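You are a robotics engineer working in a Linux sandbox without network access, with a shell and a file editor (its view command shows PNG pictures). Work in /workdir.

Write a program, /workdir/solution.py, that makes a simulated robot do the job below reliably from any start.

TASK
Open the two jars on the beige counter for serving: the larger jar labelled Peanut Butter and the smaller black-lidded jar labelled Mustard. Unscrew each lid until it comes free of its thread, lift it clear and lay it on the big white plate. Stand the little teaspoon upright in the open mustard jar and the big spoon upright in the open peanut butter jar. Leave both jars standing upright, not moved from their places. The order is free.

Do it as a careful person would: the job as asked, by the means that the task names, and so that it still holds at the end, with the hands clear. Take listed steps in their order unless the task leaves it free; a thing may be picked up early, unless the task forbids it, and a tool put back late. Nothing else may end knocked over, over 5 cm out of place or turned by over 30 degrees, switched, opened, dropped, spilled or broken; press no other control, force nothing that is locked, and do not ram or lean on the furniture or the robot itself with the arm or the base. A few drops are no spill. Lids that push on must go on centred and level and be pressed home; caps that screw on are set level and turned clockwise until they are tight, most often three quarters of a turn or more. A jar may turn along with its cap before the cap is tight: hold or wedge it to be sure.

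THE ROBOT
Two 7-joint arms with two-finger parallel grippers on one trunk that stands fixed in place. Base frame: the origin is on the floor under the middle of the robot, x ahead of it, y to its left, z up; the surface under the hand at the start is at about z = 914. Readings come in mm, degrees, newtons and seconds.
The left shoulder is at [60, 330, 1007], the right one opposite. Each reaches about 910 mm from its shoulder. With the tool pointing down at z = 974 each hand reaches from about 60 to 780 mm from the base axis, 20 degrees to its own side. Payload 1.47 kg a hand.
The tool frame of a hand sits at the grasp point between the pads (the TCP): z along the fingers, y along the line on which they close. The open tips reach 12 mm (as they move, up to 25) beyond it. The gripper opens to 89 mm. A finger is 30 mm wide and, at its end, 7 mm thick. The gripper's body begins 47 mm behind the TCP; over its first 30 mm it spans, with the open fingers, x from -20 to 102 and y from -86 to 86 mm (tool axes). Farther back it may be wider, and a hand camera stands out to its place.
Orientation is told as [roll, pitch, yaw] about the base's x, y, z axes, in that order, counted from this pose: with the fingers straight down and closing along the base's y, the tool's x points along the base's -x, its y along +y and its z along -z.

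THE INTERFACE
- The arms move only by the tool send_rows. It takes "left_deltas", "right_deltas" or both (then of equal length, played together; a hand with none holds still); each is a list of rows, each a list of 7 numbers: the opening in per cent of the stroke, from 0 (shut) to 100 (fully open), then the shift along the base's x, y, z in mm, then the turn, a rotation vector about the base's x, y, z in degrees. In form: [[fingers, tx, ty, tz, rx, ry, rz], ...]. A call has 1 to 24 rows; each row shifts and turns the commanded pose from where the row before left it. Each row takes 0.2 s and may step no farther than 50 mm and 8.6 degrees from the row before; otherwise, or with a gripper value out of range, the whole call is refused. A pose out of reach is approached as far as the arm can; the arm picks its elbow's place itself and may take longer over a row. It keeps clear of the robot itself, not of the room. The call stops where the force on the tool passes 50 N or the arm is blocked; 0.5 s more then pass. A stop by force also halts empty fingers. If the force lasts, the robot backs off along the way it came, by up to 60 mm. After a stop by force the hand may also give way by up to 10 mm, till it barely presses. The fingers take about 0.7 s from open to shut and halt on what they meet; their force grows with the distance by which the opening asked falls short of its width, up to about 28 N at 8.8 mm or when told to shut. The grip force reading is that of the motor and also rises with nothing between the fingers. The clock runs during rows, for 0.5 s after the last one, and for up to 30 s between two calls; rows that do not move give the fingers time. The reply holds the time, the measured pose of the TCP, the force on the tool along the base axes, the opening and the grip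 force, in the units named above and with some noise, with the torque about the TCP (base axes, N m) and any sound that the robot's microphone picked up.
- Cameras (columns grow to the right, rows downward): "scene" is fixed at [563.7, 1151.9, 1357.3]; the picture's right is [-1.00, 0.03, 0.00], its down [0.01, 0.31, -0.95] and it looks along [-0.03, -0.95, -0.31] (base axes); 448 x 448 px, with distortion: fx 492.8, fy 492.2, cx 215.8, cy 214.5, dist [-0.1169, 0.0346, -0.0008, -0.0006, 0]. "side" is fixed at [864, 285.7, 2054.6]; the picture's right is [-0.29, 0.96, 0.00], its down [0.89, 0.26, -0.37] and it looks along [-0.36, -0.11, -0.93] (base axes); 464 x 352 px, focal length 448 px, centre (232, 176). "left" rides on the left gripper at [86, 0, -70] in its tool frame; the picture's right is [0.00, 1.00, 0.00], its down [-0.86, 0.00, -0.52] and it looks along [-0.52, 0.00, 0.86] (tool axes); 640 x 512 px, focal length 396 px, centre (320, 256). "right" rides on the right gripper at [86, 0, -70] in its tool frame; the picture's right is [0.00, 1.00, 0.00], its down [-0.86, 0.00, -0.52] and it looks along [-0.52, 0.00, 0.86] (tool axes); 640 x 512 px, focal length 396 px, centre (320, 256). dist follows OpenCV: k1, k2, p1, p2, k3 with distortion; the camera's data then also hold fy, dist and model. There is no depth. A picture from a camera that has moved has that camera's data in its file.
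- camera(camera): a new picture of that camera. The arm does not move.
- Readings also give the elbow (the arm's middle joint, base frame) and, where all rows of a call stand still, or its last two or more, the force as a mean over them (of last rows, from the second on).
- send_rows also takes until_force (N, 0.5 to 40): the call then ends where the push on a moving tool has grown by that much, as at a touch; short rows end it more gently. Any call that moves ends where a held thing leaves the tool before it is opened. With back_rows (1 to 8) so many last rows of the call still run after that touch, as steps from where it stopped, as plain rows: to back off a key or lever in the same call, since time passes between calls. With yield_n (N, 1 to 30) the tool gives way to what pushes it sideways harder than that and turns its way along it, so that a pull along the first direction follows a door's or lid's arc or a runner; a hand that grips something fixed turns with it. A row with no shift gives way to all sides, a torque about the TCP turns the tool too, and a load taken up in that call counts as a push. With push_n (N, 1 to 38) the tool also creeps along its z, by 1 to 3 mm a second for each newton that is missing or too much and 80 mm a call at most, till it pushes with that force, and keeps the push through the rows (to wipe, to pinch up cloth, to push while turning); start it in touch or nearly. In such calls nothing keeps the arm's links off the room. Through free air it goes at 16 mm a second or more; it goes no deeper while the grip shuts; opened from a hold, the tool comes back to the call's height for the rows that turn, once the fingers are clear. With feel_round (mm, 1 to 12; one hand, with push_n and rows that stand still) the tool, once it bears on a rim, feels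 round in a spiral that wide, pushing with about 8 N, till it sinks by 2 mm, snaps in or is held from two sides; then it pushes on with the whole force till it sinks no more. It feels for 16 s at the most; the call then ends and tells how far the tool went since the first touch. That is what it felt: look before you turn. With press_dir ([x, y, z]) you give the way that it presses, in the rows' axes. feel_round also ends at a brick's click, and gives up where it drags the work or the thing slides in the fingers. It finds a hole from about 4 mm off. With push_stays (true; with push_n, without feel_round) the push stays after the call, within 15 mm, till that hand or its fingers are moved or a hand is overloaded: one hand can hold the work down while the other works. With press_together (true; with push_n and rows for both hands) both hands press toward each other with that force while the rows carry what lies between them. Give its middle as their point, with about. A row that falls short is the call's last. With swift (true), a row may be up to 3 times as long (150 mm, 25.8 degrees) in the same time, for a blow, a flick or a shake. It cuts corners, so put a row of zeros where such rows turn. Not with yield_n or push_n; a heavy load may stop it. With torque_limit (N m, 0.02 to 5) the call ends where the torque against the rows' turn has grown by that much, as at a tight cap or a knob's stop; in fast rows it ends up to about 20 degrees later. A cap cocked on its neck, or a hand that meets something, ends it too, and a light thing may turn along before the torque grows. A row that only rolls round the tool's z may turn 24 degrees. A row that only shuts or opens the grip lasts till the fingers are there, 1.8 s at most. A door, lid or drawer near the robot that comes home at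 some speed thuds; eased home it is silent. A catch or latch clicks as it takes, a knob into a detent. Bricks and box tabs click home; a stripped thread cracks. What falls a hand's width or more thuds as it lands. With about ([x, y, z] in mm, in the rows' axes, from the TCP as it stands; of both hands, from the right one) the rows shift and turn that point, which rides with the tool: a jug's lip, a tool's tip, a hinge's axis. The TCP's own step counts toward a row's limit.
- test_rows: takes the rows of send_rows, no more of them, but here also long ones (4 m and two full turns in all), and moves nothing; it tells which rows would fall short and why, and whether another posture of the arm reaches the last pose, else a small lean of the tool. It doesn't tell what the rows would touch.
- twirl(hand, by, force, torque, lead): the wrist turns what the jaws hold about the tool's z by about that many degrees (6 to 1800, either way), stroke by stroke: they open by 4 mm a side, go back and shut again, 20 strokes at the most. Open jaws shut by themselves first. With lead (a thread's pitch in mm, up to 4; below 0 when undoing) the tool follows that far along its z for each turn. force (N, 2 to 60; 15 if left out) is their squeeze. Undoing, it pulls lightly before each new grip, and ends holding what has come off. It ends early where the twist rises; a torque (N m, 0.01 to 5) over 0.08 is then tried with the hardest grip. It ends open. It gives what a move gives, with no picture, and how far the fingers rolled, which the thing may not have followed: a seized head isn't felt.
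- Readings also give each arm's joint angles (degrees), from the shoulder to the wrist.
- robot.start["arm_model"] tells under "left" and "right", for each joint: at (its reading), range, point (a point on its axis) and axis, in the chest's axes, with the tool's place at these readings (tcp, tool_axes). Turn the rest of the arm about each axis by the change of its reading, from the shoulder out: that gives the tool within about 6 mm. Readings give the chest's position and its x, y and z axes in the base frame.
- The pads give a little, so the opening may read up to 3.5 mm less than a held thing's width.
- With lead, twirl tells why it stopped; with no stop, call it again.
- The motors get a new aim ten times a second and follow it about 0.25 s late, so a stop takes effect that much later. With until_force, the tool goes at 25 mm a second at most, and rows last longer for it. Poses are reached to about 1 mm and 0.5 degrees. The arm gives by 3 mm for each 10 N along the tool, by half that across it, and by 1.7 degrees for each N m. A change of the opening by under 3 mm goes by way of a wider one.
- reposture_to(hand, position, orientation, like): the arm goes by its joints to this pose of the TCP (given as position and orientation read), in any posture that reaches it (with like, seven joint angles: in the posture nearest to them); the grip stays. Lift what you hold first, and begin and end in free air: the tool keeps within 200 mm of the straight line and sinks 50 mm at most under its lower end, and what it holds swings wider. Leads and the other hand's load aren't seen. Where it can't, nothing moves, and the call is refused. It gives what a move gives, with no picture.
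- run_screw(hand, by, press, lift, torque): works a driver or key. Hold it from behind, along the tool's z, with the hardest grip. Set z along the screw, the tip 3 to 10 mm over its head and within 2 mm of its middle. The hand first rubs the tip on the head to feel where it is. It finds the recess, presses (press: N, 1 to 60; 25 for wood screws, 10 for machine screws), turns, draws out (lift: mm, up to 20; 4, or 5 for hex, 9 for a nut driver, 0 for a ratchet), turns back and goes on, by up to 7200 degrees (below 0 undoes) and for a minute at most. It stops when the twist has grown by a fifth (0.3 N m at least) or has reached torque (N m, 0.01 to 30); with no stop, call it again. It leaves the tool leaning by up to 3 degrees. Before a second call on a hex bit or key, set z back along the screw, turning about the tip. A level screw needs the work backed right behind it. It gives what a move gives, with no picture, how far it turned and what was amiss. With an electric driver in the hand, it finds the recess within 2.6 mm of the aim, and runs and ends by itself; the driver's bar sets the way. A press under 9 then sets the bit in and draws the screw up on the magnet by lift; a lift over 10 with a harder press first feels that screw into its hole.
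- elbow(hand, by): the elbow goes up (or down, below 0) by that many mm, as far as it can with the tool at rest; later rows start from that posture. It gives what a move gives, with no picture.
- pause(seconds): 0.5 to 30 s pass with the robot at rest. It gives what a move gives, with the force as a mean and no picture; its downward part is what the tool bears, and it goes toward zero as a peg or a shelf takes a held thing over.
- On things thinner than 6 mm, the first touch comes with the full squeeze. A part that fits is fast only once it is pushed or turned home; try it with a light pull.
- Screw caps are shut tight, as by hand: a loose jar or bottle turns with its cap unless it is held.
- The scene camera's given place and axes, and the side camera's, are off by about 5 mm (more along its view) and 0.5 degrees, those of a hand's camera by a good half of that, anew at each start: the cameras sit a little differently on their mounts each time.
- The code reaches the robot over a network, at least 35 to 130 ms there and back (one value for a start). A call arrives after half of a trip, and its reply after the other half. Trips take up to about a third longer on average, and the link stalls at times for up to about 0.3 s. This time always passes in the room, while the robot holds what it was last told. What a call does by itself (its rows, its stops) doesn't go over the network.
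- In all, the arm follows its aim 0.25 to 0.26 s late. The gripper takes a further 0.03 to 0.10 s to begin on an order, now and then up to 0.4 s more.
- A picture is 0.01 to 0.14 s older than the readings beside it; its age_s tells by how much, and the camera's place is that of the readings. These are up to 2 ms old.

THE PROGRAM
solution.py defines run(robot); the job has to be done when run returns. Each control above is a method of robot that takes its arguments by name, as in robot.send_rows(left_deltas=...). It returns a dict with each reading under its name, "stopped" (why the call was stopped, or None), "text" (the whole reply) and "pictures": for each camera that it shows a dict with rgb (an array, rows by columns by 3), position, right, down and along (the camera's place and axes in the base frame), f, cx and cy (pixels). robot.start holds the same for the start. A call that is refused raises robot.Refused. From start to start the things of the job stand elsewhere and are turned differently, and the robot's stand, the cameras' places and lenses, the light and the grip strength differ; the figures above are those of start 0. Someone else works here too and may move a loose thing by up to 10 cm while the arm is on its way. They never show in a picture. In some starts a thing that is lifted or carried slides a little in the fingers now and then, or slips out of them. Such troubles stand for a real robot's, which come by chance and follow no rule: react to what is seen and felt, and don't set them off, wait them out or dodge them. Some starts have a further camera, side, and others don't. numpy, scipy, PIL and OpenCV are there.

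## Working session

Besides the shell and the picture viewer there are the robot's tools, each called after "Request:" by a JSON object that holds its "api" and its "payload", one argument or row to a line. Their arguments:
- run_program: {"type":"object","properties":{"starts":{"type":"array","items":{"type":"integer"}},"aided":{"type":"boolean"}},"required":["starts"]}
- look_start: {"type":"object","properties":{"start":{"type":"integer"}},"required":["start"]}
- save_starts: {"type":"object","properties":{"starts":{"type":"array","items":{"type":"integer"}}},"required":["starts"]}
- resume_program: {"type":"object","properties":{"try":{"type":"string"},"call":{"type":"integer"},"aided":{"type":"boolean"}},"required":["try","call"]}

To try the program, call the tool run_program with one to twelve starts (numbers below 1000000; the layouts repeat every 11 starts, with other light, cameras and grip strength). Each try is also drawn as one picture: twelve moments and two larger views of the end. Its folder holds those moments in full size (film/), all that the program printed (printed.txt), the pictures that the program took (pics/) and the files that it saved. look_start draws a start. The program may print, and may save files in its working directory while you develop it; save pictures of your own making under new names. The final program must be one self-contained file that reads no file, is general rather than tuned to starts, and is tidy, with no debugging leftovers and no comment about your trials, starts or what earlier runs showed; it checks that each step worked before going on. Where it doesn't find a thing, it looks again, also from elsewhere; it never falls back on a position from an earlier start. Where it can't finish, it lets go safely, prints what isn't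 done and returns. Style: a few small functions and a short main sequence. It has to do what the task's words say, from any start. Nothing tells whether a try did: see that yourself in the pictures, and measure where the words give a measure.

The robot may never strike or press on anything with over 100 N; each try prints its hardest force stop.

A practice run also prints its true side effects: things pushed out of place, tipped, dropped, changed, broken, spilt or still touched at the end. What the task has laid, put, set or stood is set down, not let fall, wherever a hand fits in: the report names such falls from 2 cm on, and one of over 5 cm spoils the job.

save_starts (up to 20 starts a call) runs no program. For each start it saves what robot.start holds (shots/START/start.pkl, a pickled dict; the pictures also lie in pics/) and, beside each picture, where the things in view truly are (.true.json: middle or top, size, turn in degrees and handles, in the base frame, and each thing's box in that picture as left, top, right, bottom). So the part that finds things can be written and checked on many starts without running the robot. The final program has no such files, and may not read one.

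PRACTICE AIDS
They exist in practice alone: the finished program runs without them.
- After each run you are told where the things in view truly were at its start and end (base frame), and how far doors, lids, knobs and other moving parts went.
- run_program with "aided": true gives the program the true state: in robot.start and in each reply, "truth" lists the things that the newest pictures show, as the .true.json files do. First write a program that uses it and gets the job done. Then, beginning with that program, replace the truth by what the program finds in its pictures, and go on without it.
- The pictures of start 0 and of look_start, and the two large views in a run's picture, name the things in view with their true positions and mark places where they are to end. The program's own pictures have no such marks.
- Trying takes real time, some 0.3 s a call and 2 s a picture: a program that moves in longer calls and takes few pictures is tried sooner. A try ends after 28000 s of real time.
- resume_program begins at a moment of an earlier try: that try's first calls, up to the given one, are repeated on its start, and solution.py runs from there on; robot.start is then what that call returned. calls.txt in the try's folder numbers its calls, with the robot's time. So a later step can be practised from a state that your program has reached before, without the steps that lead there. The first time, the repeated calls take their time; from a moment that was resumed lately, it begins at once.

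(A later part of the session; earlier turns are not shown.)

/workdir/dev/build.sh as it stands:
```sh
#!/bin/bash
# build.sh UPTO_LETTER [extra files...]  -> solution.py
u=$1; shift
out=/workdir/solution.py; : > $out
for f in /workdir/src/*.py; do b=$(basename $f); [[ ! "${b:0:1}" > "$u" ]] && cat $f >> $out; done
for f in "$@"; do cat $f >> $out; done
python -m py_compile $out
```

```bash
cd /workdir; sed -n 520,1000p solution.py
```

```text
    box = corners.min(0) - 8, corners.max(0) + 8
    spare = room(ends) - 3
    nodes = way_points(arm, ends, box)
    nodes = np.vstack([ends, nodes[is_clear(nodes)]])
    lengths = cdist(nodes, nodes, w=JOINT_WEIGHTS)
    lengths += 15 + lengths ** 2 / 2000
    checked = set()
    for _ in range(500):
        distance, before = dijkstra(lengths, indices=0, return_predecessors=True)
        if not np.isfinite(distance[1]):
            break
        route = [1]
        while route[0] != 0:
            route.insert(0, before[route[0]])
        for a, b in set(itertools.pairwise(route)) - checked:
            if not is_clear(np.linspace(nodes[a], nodes[b], int(lengths[a, b] / 4))).all():
                lengths[a, b] = lengths[b, a] = 0
                break
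            checked.add((a, b))
        else:
            return nodes[route]
    return None


def swing_through(arm, start, end):
    """Go along a straight line of the joints, in pieces that the robot takes as they are."""
    way = np.linspace(start, end, 9)
    poses = arm.model.poses(way)
    places = poses[:, :3, 3]
    strays = np.linalg.norm(places - np.linspace(places[0], places[-1], 9), axis=1).max()
    if strays < 120 and places[:, 2].min() > places[[0, -1], 2].min() - 25 and end[3] < FOLDED:
        with suppress(arm.robot.Refused):
            arm.swing(end)
            return
    if np.abs(end - start).max() > 20:
        swing_through(arm, start, way[4])
        swing_through(arm, way[4], end)
    else:
        arm.glide(*poses[4::4], speed=150)


def travel(arm, goal, posts):
    """Bring an arm to a posture, a load low over the counter; return whether there was a way."""
    if np.abs(goal - arm.joints).max() < 1:
        return True
    for space in (LOW_SPACE, LOW_SPACE, HIGH_SPACE) if arm.hold else (ALL_SPACE, ALL_SPACE):
        path = find_path(arm, goal, posts, space)
        if path is not None:
            for start, end in itertools.pairwise(path):
                swing_through(arm, start, end)
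            return True
    return False


# ---------------------------------------------------------------- seeing

# Outlines of round things: each is the silhouette of some level rings (radius, height).
RINGS = {
    MUSTARD.lid: [[(25, 1), (23.7, 10)]],
    PEANUT.lid: [[(36.5, 1), (36, 18)]],
    MUSTARD: [[(19, 84)], [(28.5, 53)]],
    PEANUT: [[(30.5, 84)], [(38.5, 12), (33, 107)]],
    PLATE: [[(135, 24)], [(78, 7)]],
    SHAKER: [[(21.5, 0), (16.5, 75)]]}
# One side (along, across, height) of a lying spoon that is 189 long: half handle, half bowl.
SPOON_SIDE = np.array([(-95, 0, 2), (-92, 5.5, 1), (-68, 5.5, 1), (-45, 5, 3), (-22, 4, 8),
                       (0, 3, 12), (15, 2.5, 14), (30, 3.5, 14), (37, 11, 13), (46, 17, 12),
                       (59, 20, 12), (74, 18, 12), (87, 12.5, 12), (94, 4, 13), (94.5, 0, 13)])
# Edges of a fully open finger that stand out in the picture, in the tool frame.
FINGER_EDGES = np.array([[(14, 47.5, 11.2), (14, 51.5, 11.2)], [(9, 44.5, 11.2), (-12, 44.5, 11.2)],
                         [(-15.2, 44.5, 7), (-15.2, 44.5, -19)], [(14, 52.2, 9), (14, 52.2, -5)]])
# Things that look alike, in the order in which they are sought, with the least score that counts.
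KINDS = (((PLATE,), 0.07), ((MUSTARD.lid, PEANUT.lid), 0.3), (JARS, 0.17),
         ((MUSTARD.spoon, PEANUT.spoon), 0.28), ((SHAKER,), 0.28))
COUNTER_GRID = range(250, 1050, 4), range(-850, 850, 4)


def grid(*axes):
    return np.stack(np.meshgrid(*axes, indexing="ij"), -1).reshape(-1, len(axes)).astype(float)


def pieces(starts, ends, count):
    """Lines and their mirror images in y, cut into short ones: (start or end, line, xyz)."""
    points = np.linspace(starts, ends, count + 1, axis=1)[:, :, None] * [(1, 1, 1), (1, -1, 1)]
    return np.stack([points[:, :-1], points[:, 1:]]).reshape(2, -1, 3)


def top_rated(score, candidates, count):
    chunks = np.array_split(candidates, 1 + len(candidates) // 2000)
    return candidates[np.argsort(-np.concatenate([score(chunk) for chunk in chunks]))[:count]]


def refine(score, candidates, free, step):
    """The best of the candidates with its score, its free entries improved in shrinking steps."""
    moves = grid(*[range(-2, 3) if is_free else [0] for is_free in free])
    while step > 0.2:
        winners = top_rated(partial(score, step=step), candidates, 6)
        step /= 2
        candidates = np.unique((winners[:, None] + moves * step).reshape(-1, len(free)), axis=0)
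    return winners[0], score(winners[:1], step=2 * step)[0]


def overall(views):
    """Mean of the values (picture, candidate, point) in sight; too few of them count against it."""
    seen = np.isfinite(views).sum(0)
    means = np.nansum(views, 0) / np.maximum(seen, 1)
    return means.sum(1) / np.maximum((seen > 0).sum(1), 0.6 * seen.shape[1])


def edge_field(levels):
    """Thin ridges along the edges, as vectors with twice the angle of the gradient."""
    down, right = np.gradient(levels, axis=(0, 1))
    doubled = ((right + 1j * down) ** 2).mean(2)
    doubled /= cv2.dilate(np.abs(doubled), np.ones((5, 5))) + 0.04 ** 2
    return np.dstack([doubled.real, doubled.imag])


def tints(levels):
    """Images, from 0 to 1, of how well the colours suit the counter and the things on it."""
    usual = np.float32(np.percentile(levels, 70, axis=(0, 1)))
    red, green, blue = cv2.split(levels - usual)
    images = {"counter": np.minimum(4 * red + 3, 2 - 8 * np.abs(red - blue)),
              MUSTARD.lid: (-red - 0.4) / 0.7,
              PEANUT.lid: np.minimum(red - blue - 0.2, 5 * (red - green))}
    lit = np.where(blue[..., None] > -0.5, levels, usual)
    ground = cv2.medianBlur(np.uint8(np.exp(lit) - 11.5), 81)
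    red, _, blue = cv2.split(levels - np.log(np.float32(ground) + 12))
    steel = np.linalg.norm([1.4 * red, 5 * (blue - red), *np.gradient(7 * red)], axis=0) - 0.3
    images |= dict.fromkeys([MUSTARD.spoon, PEANUT.spoon, SHAKER], steel)
    return {thing: image.clip(0, 1) for thing, image in images.items()}


class Picture:
    """What a hand's camera sees: edges, tints and how deep the view is free of the robot."""

    def __init__(self, arm, masked=True):
        arm.rest()
        shot = arm.robot.camera(camera=arm.side)["pictures"][arm.side]
        lens = np.array([(shot["f"], 0, shot["cx"]), (0, shot["f"], shot["cy"]), (0, 0, 1)])
        self.matrix = lens @ [shot["right"], shot["down"], shot["along"]]
        self.position = np.array(shot["position"], float)
        self.focal, self.centre = shot["f"], (shot["cx"], shot["cy"])
        levels = cv2.GaussianBlur(np.log(np.float32(shot["rgb"]) + 12), (0, 0), 0.9)
        self.tints, self.fields = tints(levels), {0: edge_field(levels)}
        self.free_depth = np.full(levels.shape[:2], np.inf, np.float32)
        if arm.gap > OPEN - 1 and arm.camera_fit[1] < 0.4:
            arm.camera_fit = max(arm.camera_fit, self.fit_to_fingers(arm), key=lambda fit: fit[1])
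        self.position += arm.pose[:3, :3] @ arm.camera_fit[0]
        if masked:
            self.mask_out(arm)
            self.mask_out(arm.other)

    def fit_to_fingers(self, arm):
        """How far the camera sits off its nominal place on the hand, and the score of that."""
        def score(offsets, step):
            lines = pieces(*FINGER_EDGES.swapaxes(0, 1), 8)[:, None] - offsets[:, None]
            return overall([self.alignment(apply(arm.pose, lines), max(3 * step, 1))])

        return refine(score, grid(range(-10, 11), range(-7, 8), range(-14, 15)), (1, 1, 1), 1)

    def mask_out(self, arm):
        centres, radii = arm.model.balls(arm.joints[None], arm.gap, arm.load)
        centres = centres[0] - self.position
        rows, columns = self.free_depth.shape
        pixels = grid(range(2, rows, 4), range(2, columns, 4), [1])[:, (1, 0, 2)]
        rays = np.linalg.solve(self.matrix, pixels.T)
        tangents = (centres ** 2).sum(1, keepdims=True) - (radii[:, None] + 2) ** 2
        hits = centres @ rays / np.linalg.norm(rays, axis=0) > np.sqrt(np.abs(tangents))
        depths = np.where(hits & (tangents > 0), centres @ self.matrix[2, :, None], np.inf).min(0)
        depths = depths.reshape(rows // 4, -1).repeat(4, 0).repeat(4, 1)
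        np.minimum(self.free_depth, depths, out=self.free_depth)

    def project(self, points):
        """Columns, rows and depths of points (candidate, point, xyz)."""
        matrix = np.column_stack([self.matrix, -self.matrix @ self.position])
        columns, rows, depths = cv2.split(cv2.transform(np.float32(points), matrix))
        depths = np.maximum(depths, 1)
        return columns / depths, rows / depths, depths

    def sample(self, image, points):
        """The channels of an image where the points show in it, NaN for those out of sight."""
        *pixels, depths = self.project(points)
        in_sight = depths < cv2.remap(self.free_depth, *pixels, cv2.INTER_NEAREST)
        return np.where(in_sight, cv2.split(cv2.remap(image, *pixels, cv2.INTER_LINEAR)), np.nan)

    def edges(self, blur):
        if blur not in self.fields:
            self.fields[blur] = cv2.GaussianBlur(self.fields[0], (0, 0), blur)
        return self.fields[blur]

    def alignment(self, lines, blur):
        """For short lines, from -1 to 1: how clearly an edge runs along each."""
        right, down, _ = np.subtract(self.project(lines[1]), self.project(lines[0]))
        cosine, sine = self.sample(self.edges(blur), lines.mean(0))
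        along = cosine * (down ** 2 - right ** 2) - 2 * sine * right * down
        return along / (down ** 2 + right ** 2 + 1e-6)


def placed(points, places):
    """A thing's points (..., point, xyz) at each of its places (x, y, height, heading)."""
    x, y, height, heading = places.T[..., None]
    flat = (points[..., None, :, :2] @ (1, 1j)) * np.exp(1j * np.radians(heading)) + x + 1j * y
    return np.stack([flat.real, flat.imag, COUNTER + height + points[..., None, :, 2]], -1)


def outline(thing, places, camera, every=1, swell=0):
    """Short lines along the outline that a thing at each of the places shows to a camera."""
    if isinstance(thing, Spoon):
        outward = np.cross((0, 0, 1), np.gradient(SPOON_SIDE, axis=0))
        outward /= np.linalg.norm(outward, axis=1, keepdims=True)
        side = SPOON_SIDE * thing.length / 189 + swell * outward
        side[:, 1] = side[:, 1].clip(0)
        return placed(pieces(side[:-1], side[1:], 2)[:, ::every], places)
    circle = np.array([[direction(azimuth + half) for azimuth in range(0, 360, 9 * every)]
                       for half in (-3, 3)])[:, None]
    toward = (camera - places[:, :3]) @ circle.mean(0)[0].T
    below = camera[2] - COUNTER - places[:, 2, None, None]
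    lines = []
    for rings in map(np.array, RINGS[thing]):
        outermost = rings[np.argmax((rings[:, 0] - toward[..., None]) / (below - rings[:, 1]), 2)]
        lines.append(circle * (outermost[..., :1] + swell) + outermost[..., 1:] * (0, 0, 1))
    return np.concatenate(lines, 2) + places[:, None, :3] + (0, 0, COUNTER)


def agreement(picture, thing, places, step, every):
    """How well edges and tints agree with each line of the outlines, give or take a step."""
    columns, rows, _ = picture.project(places[:, None, :3] + (0, 0, COUNTER))
    off_centre = np.hypot(columns - picture.centre[0], rows - picture.centre[1])[:, 0]
    near = off_centre <= max(1.2 * picture.focal, off_centre.min())
    lines = partial(outline, thing, places[near], picture.position, every)
    blur = max(0.6 * step, 0.5) * picture.focal / (picture.position[2] - COUNTER)
    values = picture.alignment(lines(), max(blur, 0.8))
    if thing in picture.tints:
        inner, outer = (picture.sample(picture.tints[thing], lines(swell).mean(0))[0]
                        for swell in (-2 - step, 3 + step))
        values = (values + inner - outer) / 2
    result = np.full((len(places), values.shape[1]), np.nan)
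    result[near] = values
    return result


def likeness(pictures, thing, places, step, every=1):
    """How well the pictures agree with a thing being at each of the places."""
    views = [agreement(picture, thing, places, step, every) for picture in pictures]
    if isinstance(thing, Spoon):
        quarters = [overall(half[..., side::2])
                    for half in np.split(np.array(views), 2, axis=2) for side in (0, 1)]
        return np.clip(quarters, 0.01, 1).prod(0) ** 0.25
    return overall(views)


def fit(pictures, thing, candidates):
    """The place, near one of the candidates, that suits the pictures best, with its score."""
    free = (1, 1, 0, isinstance(thing, Spoon))
    place, _ = refine(partial(likeness, pictures, thing), candidates, free, 3)
    return Place(*place.tolist()), likeness(pictures, thing, place[None], 2)[0]


def search(pictures, thing, places):
    """Like fit, for very many places; a spoon is sought by its bowl and may head anywhere."""
    if isinstance(thing, Spoon):
        def blob(spots):
            rings = [placed(np.array([radius * direction(azimuth) for azimuth in range(0, 360, 40)])
                            + (0, 0, 8), spots) for radius in (thing.length / 20, thing.length / 5)]
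            inner, outer = (overall([each.sample(each.tints[thing], ring)[0] for each in pictures])
                            for ring in rings)
            return inner - outer

        behind = [(*direction(angle) * -thing.length / 3, angle) for angle in range(0, 360, 4)]
        places = (top_rated(blob, places, 600)[:, None] + behind).reshape(-1, 4)
    rough = partial(likeness, pictures, thing, step=4, every=5)
    return fit(pictures, thing, top_rated(rough, places, 1500))


def find_edges(pictures):
    """Lines (a, b, c) round as much of the counter as shows; on it a x + b y + c is below 0."""
    points = grid(*COUNTER_GRID, [COUNTER]).reshape(*map(len, COUNTER_GRID), 3)
    bare = np.any([each.sample(each.tints["counter"], points)[0] > 0.5 for each in pictures], 0)
    bare = cv2.erode(np.uint8(bare), np.ones((9, 9)), borderValue=0)
    patches = cv2.findContours(bare, cv2.RETR_EXTERNAL, cv2.CHAIN_APPROX_SIMPLE)[0]
    if max(map(cv2.contourArea, patches), default=0) < 1000:
        raise Trouble("the counter is not to be seen")
    columns, rows = max(patches, key=cv2.contourArea)[:, 0].T
    return ConvexHull(points[rows, columns, :2]).equations


def margin(edges, places):
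    """How far places lie from the nearest edge of the counter, below 0 beyond it."""
    return -(np.array(places)[..., :2] @ edges[:, :2].T + edges[:, 2]).max(-1)


def search_area(thing, spots, found):
    """Those spots that no found thing takes up, at the heights at which a thing may be there."""
    for other, place in found.items():
        if other != PLATE or thing in (*JARS, SHAKER):
            balls = move_balls(place.frame, other.balls())
            spots = spots[(cdist(spots[:, :2], balls[:, :2]) > balls[:, 3] + 8).all(1)]
        else:
            heights = np.interp(cdist(spots[:, :2], [place[:2]]), (WELL_RADIUS, PLATE.radius),
                                (WELL_FLOOR, PLATE.height - 5), right=0)
            spots = spots + heights * (0, 0, 1, 0)
    seated = [spots * (1, 1, 0, 0) + (0, 0, jar.lid_seat, 0) for jar in JARS if jar.lid == thing]
    return np.vstack([spots, *seated])


def find_all(pictures, edges, wanted):
    """The places of those wanted things that show; of look-alikes the clearest is taken first."""
    spots, found = grid(*COUNTER_GRID, [0], [0]), {}
    spots = spots[margin(edges, spots) > -1]
    for kind, least in KINDS:
        while missing := [thing for thing in kind if thing in wanted and thing not in found]:
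            fits = {thing: search(pictures, thing, search_area(thing, spots, found))
                    for thing in missing}
            thing = max(fits, key=lambda thing: fits[thing][1])
            place, score = fits[thing]
            if score < least:
                break
            found[thing] = place
            found |= {jar: Place(*place[:2]) for jar in JARS
                      if (thing, place.height) == (jar.lid, jar.lid_seat)}
    return found


def find_near(picture, thing, place):
    """The exact place of a thing that should be at about this one, or None if it is not there.

    Right at the expected place a fainter likeness will do, as in glare or the hand's shadow.
    """
    headings = range(-20, 21, 4) if isinstance(thing, Spoon) else [0]
    around = grid(range(-24, 25, 3), range(-24, 25, 3), [0], headings)
    found, score = fit([picture], thing, around + place)
    least = next(least for kind, least in KINDS if thing in kind)
    off = found.distance(place)
    return found if off < 22 and score > least * (0.6 if off < 6 else 1) else None


def has_sagged(arm):
    """Whether bare counter shows below the fingers, where a held spoon's bowl should hide it."""
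    picture, length = Picture(arm, masked=False), arm.hold.thing.length
    below_tip = grid([length / 2], range(-4, 5), range(-20, 5))
    points = apply(arm.pose @ np.linalg.inv(arm.hold.grip), below_tip)
    bare = picture.sample(picture.tints["counter"], points[None])
    return np.nansum(bare) > 0.9 * max(np.isfinite(bare).sum(), 27)


def handles(jar, place):
    """Short lines along each way in which a spoon's handle may rise from a jar's rim."""
    feet, leans = np.hsplit(grid(*[range(-33, 34, 3)] * 2, *[np.linspace(-0.8, 0.8, 21)] * 2), 2)
    on_rim = np.abs(np.hypot(*feet.T) - jar.lid.radius + 9.5) < 6.5
    fits = on_rim & (np.hypot(*(feet - 0.6 * jar.height * leans).T) < jar.radius)
    feet, ways = np.insert(feet[fits], 2, jar.height, 1), np.insert(leans[fits], 2, 1, 1)
    ways /= np.linalg.norm(ways, axis=1, keepdims=True)
    points = feet[:, None] + ways[:, None] * np.linspace([8], [jar.spoon.length / 3 + 4], 13)
    return apply(place.frame, np.stack([points[:, :-1], points[:, 1:]]))


def is_standing(pictures, jar, place):
    """Whether a handle rises from a jar: clearly in a lone picture, else the same one in two."""
    def scores(picture, lines):
        columns, rows, _ = picture.project(lines[0])
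        long = np.hypot(np.ptp(columns, 1), np.ptp(rows, 1)) > 50
        quarters = np.nan_to_num(picture.alignment(lines, 2)).reshape(-1, 4, 3).mean(2)
        return long * quarters.clip(0.01).prod(1) ** 0.25

    chunks = np.array_split(handles(jar, place), 4, axis=1)
    views = [np.concatenate([scores(picture, lines) for lines in chunks]) for picture in pictures]
    return np.sort(views, 0)[-2:].min(0).max() > (0.125 if len(pictures) > 1 else 0.22)
# ---------------------------------------------------------------- the scene

FROM_CAMERA = np.linalg.inv(shift(86, 0, -70) @ turn("y", -31.2))
FIRST_LOOK = ((730, 420), (730, -420), (450, 420), (450, -420), (450, 0), (730, 0))
SECOND_LOOK = ((800, 210), (800, -210), (760, 620), (760, -620),
               (520, 620), (520, -620), (520, 210), (520, -210))
SAFE_MARGIN = 130


class Scene:
    """The arms and what is known of the things on the counter."""

    def __init__(self, robot):
        readings = dict(robot.start)
        self.arms = left, right = Arm(robot, "left", readings), Arm(robot, "right", readings)
        left.other, right.other = right, left
        self.places, self.edges = {}, None
        self.laid, self.standing, self.sags = set(), set(), Counter()
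        self.in_doubt = True

    def place(self, thing):
        if thing not in self.places:
            raise Trouble(f"the {thing.name} is not to be seen")
        return self.places[thing]

    def hand_with(self, thing):
        return next((arm for arm in self.arms if arm.hold and arm.hold.thing == thing), None)

    def is_shut(self, jar):
        return jar.lid in self.places and self.places[jar.lid].height == jar.lid_seat

    def on_plate(self, lid):
        return (lid in self.laid and lid in self.places and PLATE in self.places
                and self.places[lid].distance(self.places[PLATE]) + lid.radius < WELL_RADIUS + 15)

    def posts(self, *but):
        """Upright cylinders (x, y, radius, top) around all things but the named ones."""
        posts = []
        for thing, place in self.places.items():
            if thing in but:
                continue
            if isinstance(thing, Spoon):
                posts += [(x, y, radius, place.height + 16)
                          for x, y, _, radius in move_balls(place.frame, thing.balls())]
            elif thing in JARS and not (thing.spoon in self.places or self.hand_with(thing.spoon)):
                posts.append((*place[:2], thing.spoon.length / 3, thing.spoon.length + 8))
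            else:
                posts.append((*place[:2], thing.radius, place.height + thing.height))
        return np.reshape(posts, (-1, 4))

    def posts_around(self, thing):
        """The posts that matter when a thing is taken: all but its own and what it lies on."""
        return self.posts(thing, PLATE) if self.place(thing).height else self.posts(thing)

    def room_for(self, thing, place, *but):
        """How far a thing would be from its nearest neighbour if it were put at a place."""
        balls, posts = move_balls(place.frame, thing.balls()), self.posts(thing, *but)
        return (cdist(balls[:, :2], posts[:, :2]) - posts[:, 2] - balls[:, 3:]).min(initial=np.inf)

    def exposure(self, place):
        """By how much a place is too near the counter's edge."""
        return max(0, SAFE_MARGIN - margin(self.edges, place))

    def park(self, arm):
        """Bring an arm out of the way; the other goes first only where nothing else helps."""
        if not any(travel(arm, PARKED, self.posts()) for _ in range(4)):
            travel(arm.other, PARKED, self.posts())
            if not travel(arm, PARKED, self.posts()):
                raise Trouble(f"the {arm.side} arm cannot get out of the way")

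    def go_to(self, plan, make_room=True, opening=OPEN):
        """Get the other arm out of the way, go to the start of a plan and open an empty hand."""
        arm = plan.arm
        in_the_way = make_room and room_to_other(arm, plan.joints, OPEN).min() < 60
        if in_the_way or not travel(arm, plan.joints[0], self.posts()):
            if make_room:
                self.park(arm.other)
            if not travel(arm, plan.joints[0], self.posts()):
                raise Trouble(f"there is no free way for the {arm.side} arm")
        if not arm.hold and arm.opening < opening:
            arm.grip(opening)

    def look_at(self, spot, distance, azimuths=range(-60, 61, 20), slants=(0, 12, 24, 36)):
        """Take a picture of a spot, with the near hand unless that one is full."""
        views = {(azimuth, slant): spot.frame @ aim(azimuth, 90 - slant) @ shift(z=-distance)
                 for azimuth in azimuths for slant in slants}
        plans = []
        for arm in self.arms:
            cost = abs(spot.y - arm.model.shoulder[1]) / 100 + 15 * bool(arm.hold)
            scripts = [(view, cost + abs(view[0]) / 10 + view[1] / 3, [pose @ FROM_CAMERA])
                       for view, pose in views.items()]
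            plans += plans_for(arm, scripts, self.posts(), OPEN)
        plan = best(plans, "look at the counter")
        self.go_to(plan)
        return Picture(plan.arm)

    def survey(self):
        """Look over the counter and find everything anew; for what is missing, look again."""
        loose = {thing for jar in JARS for thing in (jar.lid, jar.spoon)
                 if thing not in self.standing and not self.hand_with(thing)}
        wanted, pictures = {*loose, *JARS, PLATE, SHAKER}, []
        for spots in (FIRST_LOOK, SECOND_LOOK):
            pictures += [self.look_at(Place(*spot), 480) for spot in spots]
            kept = {thing: place for thing, place in self.places.items() if thing not in loose}
            self.edges = find_edges(pictures)
            self.places = kept | find_all(pictures, self.edges, wanted)
            if wanted <= self.places.keys():
                return

    def confirm(self, picture, thing):
        """Measure a thing's place once more; it has to be about where it was taken to be."""
        place = find_near(picture, thing, self.place(thing))
        if place is None:
            raise Trouble(f"the {thing.name} is not where it was taken to be")
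```

```bash
cd /workdir; sed -n 1000,1513p solution.py; cp solution.py bak/solution_052.py; cp -r src bak/src_052
```

```text
            raise Trouble(f"the {thing.name} is not where it was taken to be")
        self.places[thing] = place
        return place

    def inspect(self, thing):
        """Go and take a close look at a thing; return its place."""
        return self.confirm(self.look_at(self.place(thing), 320), thing)


# ---------------------------------------------------------------- picking and placing

HOVER = 90
AZIMUTHS = range(0, 360, 15)
MIDDLE = 570, 0


def from_above(pose):
    return [shift(z=HOVER) @ pose, shift(z=HOVER / 3) @ pose, pose]


def plans_at(arm, hold, places, posts):
    """Plans that take or put a thing from above; places maps each place to its cost."""
    scripts = [(place, cost, from_above(place.frame @ hold.grip)) for place, cost in places.items()]
    return plans_for(arm, scripts, posts, hold.width + 15)


def free_places(scene, thing, headings):
    """Places on the middle of the counter with room for a thing; the cost grows outward."""
    spots = [Place(x, y) for x in range(450, 701, 60) for y in range(-480, 481, 60)]
    places = [spot._replace(heading=heading) for spot in spots for heading in headings]
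    return {place: place.distance(MIDDLE) / 40
            for place in places if scene.room_for(thing, place) > 30 and not scene.exposure(place)}


def feel_to(arm, *poses, beyond=0, slack=4, speed=20):
    """Go gently through poses, and down beyond the last till the tool touches near it."""
    arm.follow([*poses[:-1], shift(z=-beyond) @ poses[-1]], speed=speed, until_force=3)
    if np.linalg.norm(arm.pose[:3, 3] - poses[-1][:3, 3]) > slack:
        raise Trouble(f"the {arm.side} hand met something on its way")


def close_on(arm, hold):
    if hold.opening:
        arm.grip(hold.width + 4)
    arm.grip(hold.opening)
    if not arm.pinches or abs(arm.gap - hold.width) > 4:
        raise Trouble(f"the {arm.side} hand has no proper hold of the {hold.thing.name}")


def let_go(arm, *away):
    """Open the fingers a little, draw the hand back and open them fully."""
    arm.grip(arm.gap + 14)
    arm.hold = None
    arm.follow(away, speed=80)
    arm.grip(OPEN)


def pick_up(scene, plan, hold):
    """Take a thing that lies on the counter or the plate."""
    arm, thing = plan.arm, hold.thing
    scene.go_to(plan)
    scene.places[thing] = plan.choice
    above, near, grip = from_above(scene.confirm(Picture(arm), thing).frame @ hold.grip)
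    try:
        arm.grip(hold.width + 18)
        arm.glide(above, near)
        arm.settle(near)
        if isinstance(thing, Spoon):
            feel_to(arm, grip, beyond=4 + plan.choice.height, slack=20 if plan.choice.height else 9)
        else:
            feel_to(arm, grip)
        close_on(arm, hold)
    except Trouble:
        let_go(arm, above)
        raise
    arm.hold = hold
    del scene.places[thing]
    scene.laid.discard(thing)
    arm.glide(above, speed=70)


def put_down(scene, arm, place):
    """Lower what the hand holds till it rests, let go of it and see that it lies there."""
    thing = arm.hold.thing
    above, near, grip = from_above(place.frame @ arm.hold.grip)
    try:
        arm.glide(near)
        feel_to(arm, grip, beyond=15, slack=25)
        if arm.pose[2, 3] > grip[2, 3] + 4:
            arm.follow([grip], speed=15, until_force=7)
    except Trouble:
        arm.follow([above])
        raise
    let_go(arm, above)
    scene.places[thing] = place
    scene.laid.add(thing)
    scene.confirm(Picture(arm), thing)


def set_aside(scene, arm):
    """Put what a hand holds down on a free part of the counter."""
    thing = arm.hold.thing
    places = free_places(scene, thing, AZIMUTHS[::3])
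    plan = best(plans_at(arm, arm.hold, places, scene.posts()), f"put the {thing.name} down")
    scene.go_to(plan)
    put_down(scene, arm, plan.choice)


# ---------------------------------------------------------------- the lids

STROKE = 60
RISE_PER_STROKE = 0.7
LID_PITCHES = (90, 75, 105, 60, 120, 45, 35)


def lid_hold(lid, pitch):
    """Pinch of a lid's rim with the lowest corner of the fingers just above its underside."""
    slope = math.cos(math.radians(pitch))
    inward = min(15, 3 / max(abs(slope), 0.01))
    tips = shift(math.copysign(15 - inward, slope), 0, -tip_reach(2 * lid.radius))
    return Hold(lid, shift(z=1.5 + inward * abs(slope)) @ aim(0, pitch) @ tips, 2 * lid.radius)


def plans_to_plate(scene, arm, hold):
    """Plans that lay a lid in the plate's well; the first goes far, to leave the other room."""
    plate, lid = scene.place(PLATE), hold.thing
    inward = math.degrees(math.atan2(arm.model.shoulder[1] - plate.y, -plate.x))
    first = not any(scene.on_plate(jar.lid) for jar in JARS if jar.lid != lid)
    angles = (-110, 110, -145, 145) if first else range(-180, 180, 30)
    spots = [plate.moved(WELL_RADIUS - lid.radius - 9, inward + angle) for angle in angles]
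    places = {spot._replace(height=WELL_FLOOR, heading=heading): 0
              for spot in spots if scene.room_for(lid, spot, PLATE) > 8 for heading in AZIMUTHS}
    return plans_at(arm, hold, places, scene.posts(PLATE, lid))


def laying_costs(scene, arm, lid):
    """For each pitch of the hand on a lid, how awkward it then is to get it on the plate."""
    return {pitch: abs(pitch - 90) / 4 - max(
        (plan.merit for plan in plans_to_plate(scene, arm, lid_hold(lid, pitch))), default=-70)
        for pitch in LID_PITCHES}


def holding(jar, place, azimuth, pitch):
    """Poses that bring the open hand round a jar from the side."""
    grip = shift(place.x, place.y, COUNTER + 0.55 * jar.height) @ aim(azimuth, pitch) @ shift(z=-5)
    return [shift(z=50) @ grip @ shift(z=-75), grip @ shift(z=-75), grip @ shift(z=-38), grip]


def turning(jar, place, azimuth, pitch):
    """Poses that lead down to a lid, through one stroke and up again."""
    grip = lid_hold(jar.lid, pitch).grip
    stroke = [place._replace(heading=azimuth + angle).frame @ grip
              for angle in np.linspace(-STROKE / 2, STROKE / 2, 5)]
    return [shift(z=HOVER) @ stroke[2], shift(z=30) @ stroke[0], *stroke,
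            shift(z=30) @ stroke[-1], shift(z=48) @ stroke[-1]]


def plan_unscrewing(scene, jar):
    """The best plan for turning a lid; its partner is the other arm's for holding the jar."""
    place, posts = scene.place(jar.lid), scene.posts(jar, jar.lid)
    holds = [((azimuth, pitch), pitch / 2, holding(jar, place, azimuth, pitch))
             for azimuth in range(0, 360, 10) for pitch in (10, 16, 24)]
    plans = []
    for arm in scene.arms:
        turns = [((azimuth, pitch), cost, turning(jar, place, azimuth, pitch))
                 for pitch, cost in laying_costs(scene, arm, jar.lid).items()
                 for azimuth in AZIMUTHS]
        plans += paired(best_of(plans_for(arm, turns, posts, OPEN), 120),
                        best_of(plans_for(arm.other, holds, posts, OPEN, 12), 70, each=2), 16)
    return best(plans, f"unscrew the {jar.lid.name}")


def turn_till_free(arm, hold, stroke):
    """Turn a lid anticlockwise, stroke by stroke, till it follows a light pull."""
    for count in range(15):
        rises = RISE_PER_STROKE * np.minimum(np.linspace(count, count + 1, len(stroke)), 6)
        poses = [shift(z=rise) @ pose for rise, pose in zip(rises, stroke)]
        if count:
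            arm.grip(arm.gap + 14)
            arm.glide(*poses[::-1], spin=40)
        close_on(arm, hold)
        arm.glide(*poses[1:], spin=30 if count else 15)
        if not arm.follow([shift(z=7) @ poses[-1]], speed=8, until_force=3.5):
            return
        arm.follow([poses[-1]])
    raise Trouble(f"the {hold.thing.name} does not come free")


def unscrew(scene, jar):
    """Hold a jar with one hand while the other unscrews its lid and lifts it clear."""
    plan = plan_unscrewing(scene, jar)
    turner, holder, hold = plan.arm, plan.partner.arm, lid_hold(jar.lid, plan.choice[1])
    scene.go_to(plan.partner)
    scene.go_to(plan, make_room=False)
    place = scene.confirm(Picture(turner), jar.lid)
    raised, before, _, around = holding(jar, place, *plan.partner.choice)
    holder.glide(before)
    try:
        feel_to(holder, around)
        close_on(holder, Hold(jar, None, 2 * jar.radius))
        place = scene.confirm(Picture(turner), jar.lid)
        above, near, *stroke, clear, lifted = turning(jar, place, *plan.choice)
        try:
            turner.glide(above, near)
            feel_to(turner, stroke[0])
            turn_till_free(turner, hold, stroke)
            feel_to(turner, clear)
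        except Trouble:
            let_go(turner, shift(z=30) @ turner.commanded, above)
            raise
        turner.hold = hold
        scene.places[jar] = Place(*scene.places.pop(jar.lid)[:2])
        holder.follow([shift(z=-5) @ around], speed=20, until_force=3)
    finally:
        holder.grip(OPEN)
        holder.follow([before, raised])
    turner.glide(lifted)


def take_lid(scene, lid):
    """Pick up a lid that lies on the counter, in a way that suits laying it on the plate."""
    place, posts = scene.place(lid), scene.posts_around(lid)
    options = [(plan, lid_hold(lid, pitch)) for arm in scene.arms
               for pitch, cost in laying_costs(scene, arm, lid).items()
               for plan in plans_at(arm, lid_hold(lid, pitch), {
                   place._replace(heading=heading): cost for heading in AZIMUTHS}, posts)[:1]]
    plan = best([plan for plan, _ in options], f"take the {lid.name}")
    pick_up(scene, plan, next(hold for option, hold in options if option is plan))


def lay_lid(scene, arm):
    """Lay the held lid on the plate, or aside where this grip does not reach that far."""
    plans = plans_to_plate(scene, arm, arm.hold)
    if not plans:
        set_aside(scene, arm)
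        return
    scene.go_to(plans[0])
    before = scene.place(PLATE)
    now, spot = scene.confirm(Picture(arm), PLATE), plans[0].choice
    put_down(scene, arm, spot._replace(x=spot.x + now.x - before.x, y=spot.y + now.y - before.y))


def work_on_lid(scene, jar):
    """Take the next step toward the lid lying on the plate."""
    if arm := scene.hand_with(jar.lid):
        lay_lid(scene, arm)
    elif scene.is_shut(jar):
        unscrew(scene, jar)
    else:
        take_lid(scene, jar.lid)


# ---------------------------------------------------------------- the spoons

LEAN = 8


def handle_hold(jar):
    """Light pinch of a spoon's handle that leaves enough of it free to reach the jar's floor."""
    middle = jar.spoon.length / 2 - (jar.height - JAR_FLOOR) - 8 - 15
    grip = shift(middle, 0, tip_reach(18)) @ aim(180, 90)
    return Hold(jar.spoon, grip, jar.spoon.width, jar.spoon.opening)


def neck_hold(spoon, side, pitch, roll):
    """Pinch of a spoon's neck, which stands high enough for a leaning hand."""
    grip = turn("x", roll) @ aim(side, pitch) @ shift(z=-tip_reach(18))
    corners = np.array([(x, y, tip_reach(18)) for x in (-15, 15) for y in (-10, 10)])
    return Hold(spoon, shift(z=-apply(grip, corners)[:, 2].min()) @ grip, 0.66 * spoon.width)


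def standing(jar, place, azimuth, steepness):
    """Poses that tip a spoon into a jar, lean it on the far side of the rim and leave it.

    Steepness is the cosine of the spoon's first lean; its middle keeps its height as it turns.
    """
    length, stages = jar.spoon.length, []
    for lean in np.linspace(math.acos(steepness), 0, 7):
        height = jar.height + 28 + length / 2 * (steepness - math.cos(lean))
        aside = -0.7 * max(0, jar.height + 4 - height) * math.tan(lean)
        stages.append((aside, height, math.degrees(lean)))
    foot = jar.lid.radius - 7.5 - (jar.height - JAR_FLOOR) * math.tan(math.radians(LEAN))
    stages += [(0, jar.height - length / 3, 0), (foot, JAR_FLOOR + 20, LEAN),
               (foot, JAR_FLOOR, LEAN)]
    from_tip = aim(180, 90).T @ shift(-length / 2, 0, -0.045 * length) @ handle_hold(jar).grip
    poses = [shift(z=height) @ place.moved(aside, azimuth).frame @ aim(azimuth, lean) @ from_tip
             for aside, height, lean in stages]
    return [*poses, shift(z=20) @ poses[-1] @ shift(z=-80)]


def plans_to_jar(scene, jar, arm):
    """Plans to stand the spoon; where room and reach allow, it comes flat from beside the jar."""
    place, half, hand, scripts = scene.place(jar), jar.spoon.length / 2, arm.pose[:3, 3], []
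    flat = (CARRY_HEIGHT - jar.height - 28) / half
    for azimuth, aside in itertools.product(AZIMUTHS, (-half, 0, half)):
        over = place.moved(half, azimuth, azimuth + 180)
        beside = over.moved(aside, azimuth + 90)
        risk = (max(scene.exposure(over), scene.exposure(beside)) / 8
                + max(0 if aside else 6, (beside.distance(hand) - over.distance(hand)) / 13)
                + max(0, 10 - scene.room_for(jar.spoon, beside, jar, jar.lid, PLATE)))
        for steepness, cost in ((flat, 0), (flat + 0.3, 20), (1, 30)):
            poses = standing(jar, place, azimuth, steepness)
            first = shift(*aside * direction(azimuth + 90)) @ poses[0]
            scripts.append(((azimuth, aside, steepness), cost + risk, [first, *poses]))
    return plans_for(arm, scripts, scene.posts(jar, jar.spoon), 25, 10)


def plans_to_slide(scene, spoon):
    """Plans that draw a spoon, best by its bowl, away from the edge and from other things."""
    def drawback(place):
        crowding = max(0, 70 - scene.room_for(spoon, place))
        return (crowding + 2 * scene.exposure(place)) / 4 + place.distance(MIDDLE) / 20

    here, scripts = scene.place(spoon), []
    least = min(scene.room_for(spoon, here), 15) - 5
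    goals = [here.moved(way, here.heading + to) for way, to in grid((50, 100, 150, 200), AZIMUTHS)]
    goals = {goal: drawback(goal) + goal.distance(here) / 25 for goal in goals
             if drawback(goal) < drawback(here) - 2
             and all(scene.room_for(spoon, Place(*on)) > least for on in np.linspace(here, goal))}
    for along, azimuth, pitch in grid((-0.42, 0.31), AZIMUTHS[::2], (90, 70, 50)):
        touch = (shift(along * spoon.length) @ aim(azimuth, pitch)
                 @ shift(15 * (pitch < 90), 0, -tip_reach(0)))
        scripts += [(goal, goals[goal] - pitch / 8 - 5 * along,
                     from_above(here.frame @ touch) + from_above(goal.frame @ touch)[::-1])
                    for goal in sorted(goals, key=goals.get)[:6]]
    return [plan for arm in scene.arms for plan in plans_for(arm, scripts, scene.posts(spoon), 0)]


def slide_spoon(scene, spoon, plan):
    """Draw a spoon over the counter with the shut finger tips and see that it has followed."""
    arm, (above, near, start, end) = plan.arm, plan.poses[:4]
    arm.grip(0)
    scene.go_to(plan, opening=0)
    try:
        arm.glide(above, near)
        arm.settle(near)
        feel_to(arm, start, slack=16)
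        arm.follow([end @ np.linalg.inv(start) @ arm.commanded], speed=30,
                   push_n=4, press_dir=[0, 0, -1])
    finally:
        arm.commanded = arm.pose
        arm.follow([shift(z=HOVER) @ arm.pose])
    scene.places[spoon] = plan.choice
    scene.inspect(spoon)


def shift_spoon(scene, jar, arms):
    """Move a spoon to a free place where one of the arms can take it by its handle."""
    spoon, place, posts = jar.spoon, scene.place(jar.spoon), scene.posts_around(jar.spoon)
    places = free_places(scene, spoon, place.heading + np.array([0, -45, 45, -90, 90]))
    places = {new: (new.distance(place) + abs(new.heading - place.heading)) / 30 for new in places}
    goals = [plan for arm in arms for plan in plans_at(arm, handle_hold(jar), places, posts)]
    goals = {goal.choice: -goal.merit for goal in best_of(goals, 150) if goal.merit > -30}
    leans = list(itertools.product((0, 180), range(45, 106, 15), range(-30, 31, 10)))
    scripts = [(lean, abs(lean[1] - 90) / 8 + abs(lean[2]) / 4,
                from_above(place.frame @ neck_hold(spoon, *lean).grip)) for lean in leans]
    plans = [replace(take, partner=put, merit=take.merit + put.merit)
             for arm in scene.arms for take in best_of(plans_for(arm, scripts, posts, 20), 5)
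             for put in plans_at(arm, neck_hold(spoon, *take.choice), goals, posts)[:1]]
    if not plans:
        slide_spoon(scene, spoon, best(plans_to_slide(scene, spoon), f"reach the {spoon.name}"))
        return
    plan = best(plans, "carry it")
    pick_up(scene, replace(plan, choice=place), neck_hold(spoon, *plan.choice))
    scene.go_to(plan.partner)
    put_down(scene, plan.arm, plan.partner.choice)


def take_spoon(scene, jar):
    """See that a jar stands ready, and take its spoon with an arm that reaches both."""
    hold, here, posts = handle_hold(jar), scene.place(jar.spoon), scene.posts_around(jar.spoon)
    if scene.exposure(here) > 30 and (slides := plans_to_slide(scene, jar.spoon)):
        slide_spoon(scene, jar.spoon, best(slides, "slide it"))
        return
    scene.inspect(jar)
    merits = {arm: plan.merit for arm in scene.arms for plan in plans_to_jar(scene, jar, arm)[:1]}
    arms = [arm for arm in merits if merits[arm] > max(merits.values()) - 15]
    plans = [plan for arm in arms for _ in range(3)
             for plan in plans_at(arm, hold, {here: 0}, posts) if plan.merit > -35]
    if plans:
        pick_up(scene, best(plans, "take it"), hold)
    else:
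        shift_spoon(scene, jar, arms)


def check_seat(scene, arm):
    """See that a spoon has not tipped in the fingers; if it always seems so, it only mirrors."""
    spoon = arm.hold.thing
    if scene.sags[spoon] < 3 and has_sagged(arm):
        scene.sags[spoon] += 1
        if arm.pinches:
            set_aside(scene, arm)
        raise Trouble(f"the {spoon.name} has slid in the fingers")


def stand_spoon(scene, jar, arm):
    """Stand the held spoon, bowl down, on the floor of its jar."""
    check_seat(scene, arm)
    plan = best(plans_to_jar(scene, jar, arm), f"reach the {jar.name}")
    scene.go_to(plan)
    check_seat(scene, arm)
    *way_in, floor, away = plan.poses
    try:
        arm.glide(*way_in[:2], speed=60)
        arm.settle(way_in[1])
        feel_to(arm, *way_in[2:])
        feel_to(arm, floor, beyond=10, slack=20, speed=7)
    except Trouble:
        nearest = np.argmin([math.dist(pose[:3, 3], arm.pose[:3, 3]) for pose in way_in])
        arm.follow(way_in[max(nearest - 1, 0)::-1], speed=40)
        if arm.pinches:
            set_aside(scene, arm)
        raise
    arm.grip(arm.gap + 6)
    let_go(arm, away)
    if not is_standing([Picture(arm)], jar, scene.place(jar)):
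        raise Trouble(f"the {jar.spoon.name} does not stand in the {jar.name}")
    scene.standing.add(jar.spoon)


def look_into(scene, jar):
    """See from several sides whether a spoon that lies nowhere already stands in its jar."""
    place, pictures = scene.place(jar), []
    for side in (0, -70, 70):
        with suppress(Trouble):
            pictures.append(scene.look_at(place._replace(height=jar.height), 200,
                                          range(side - 20, side + 21, 10), (50, 60)))
        if len(pictures) > 1 and is_standing(pictures, jar, place):
            scene.standing.add(jar.spoon)
            return
    raise Trouble(f"the {jar.spoon.name} is not to be seen")


def work_on_spoon(scene, jar):
    """Take the next step toward the spoon standing in its jar."""
    arm = scene.hand_with(jar.spoon)
    if jar.spoon in scene.places:
        take_spoon(scene, jar)
    elif not arm:
        look_into(scene, jar)
    elif np.allclose(arm.hold.grip, handle_hold(jar).grip):
        stand_spoon(scene, jar, arm)
    else:
        set_aside(scene, arm)


# ---------------------------------------------------------------- the job

def take_stock(scene):
    """Find out what the hands still hold and look everything over."""
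    for arm in scene.arms:
        arm.rest()
        if arm.hold and not arm.pinches:
            arm.grip(arm.gap + 14)
            arm.hold = None
    scene.survey()
    scene.in_doubt = False


def attempt(scene, step, *arguments):
    """Do a step; return what went wrong, if anything."""
    try:
        step(scene, *arguments)
    except (Trouble, scene.arms[0].robot.Refused) as trouble:
        print(f"Trouble: {trouble}")
        scene.in_doubt = True
        return str(trouble)
    return None


def pursue(scene, work, is_done, jar):
    """Work on a part of the job till it is done or the same trouble has come too often."""
    troubles = Counter()
    for _ in range(50):
        if not scene.in_doubt and is_done(scene, jar):
            return
        trouble = attempt(scene, take_stock) if scene.in_doubt else attempt(scene, work, jar)
        troubles[trouble] += 1
        if trouble and troubles[trouble] > 5:
            break
    for arm in scene.arms:
        if arm.hold:
            attempt(scene, set_aside, arm)


def lid_is_done(scene, jar):
    return scene.on_plate(jar.lid)


def spoon_is_done(scene, jar):
    return jar.spoon in scene.standing


def not_done(scene):
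    return ([f"the {jar.lid.name} does not lie on the plate"
             for jar in JARS if not lid_is_done(scene, jar)]
            + [f"the {jar.spoon.name} does not stand in the {jar.name}"
               for jar in JARS if not spoon_is_done(scene, jar)])


def run(robot):
    scene = Scene(robot)
    for _ in range(2):
        for jar in JARS:
            pursue(scene, work_on_lid, lid_is_done, jar)
        for jar in JARS:
            if not scene.is_shut(jar):
                pursue(scene, work_on_spoon, spoon_is_done, jar)
        attempt(scene, take_stock)
        if not not_done(scene):
            break
    for arm in scene.arms:
        attempt(scene, Scene.park, arm)
    print("Not done: " + "; ".join(not_done(scene)) if not_done(scene) else "The job is done.")
```

```bash
cd /workdir; tail -c 100 src/d_see.py | xxd | tail -2; printf '\n\n' >> src/d_see.py; dev/build.sh g; grep -n -B3 -- '--- the scene' solution.py; python -m pyflakes solution.py 2>&1 | head; grep -n "open(\|pickle\|truth\|imwrite" solution.py; cp solution.py bak/solution_052.py
```

```text
886-    return np.sort(views, 0)[-2:].min(0).max() > (0.125 if len(pictures) > 1 else 0.22)
887-
888-
889:# ---------------------------------------------------------------- the scene
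python3.13: No module named pyflakes
bash: xxd: command not found
```

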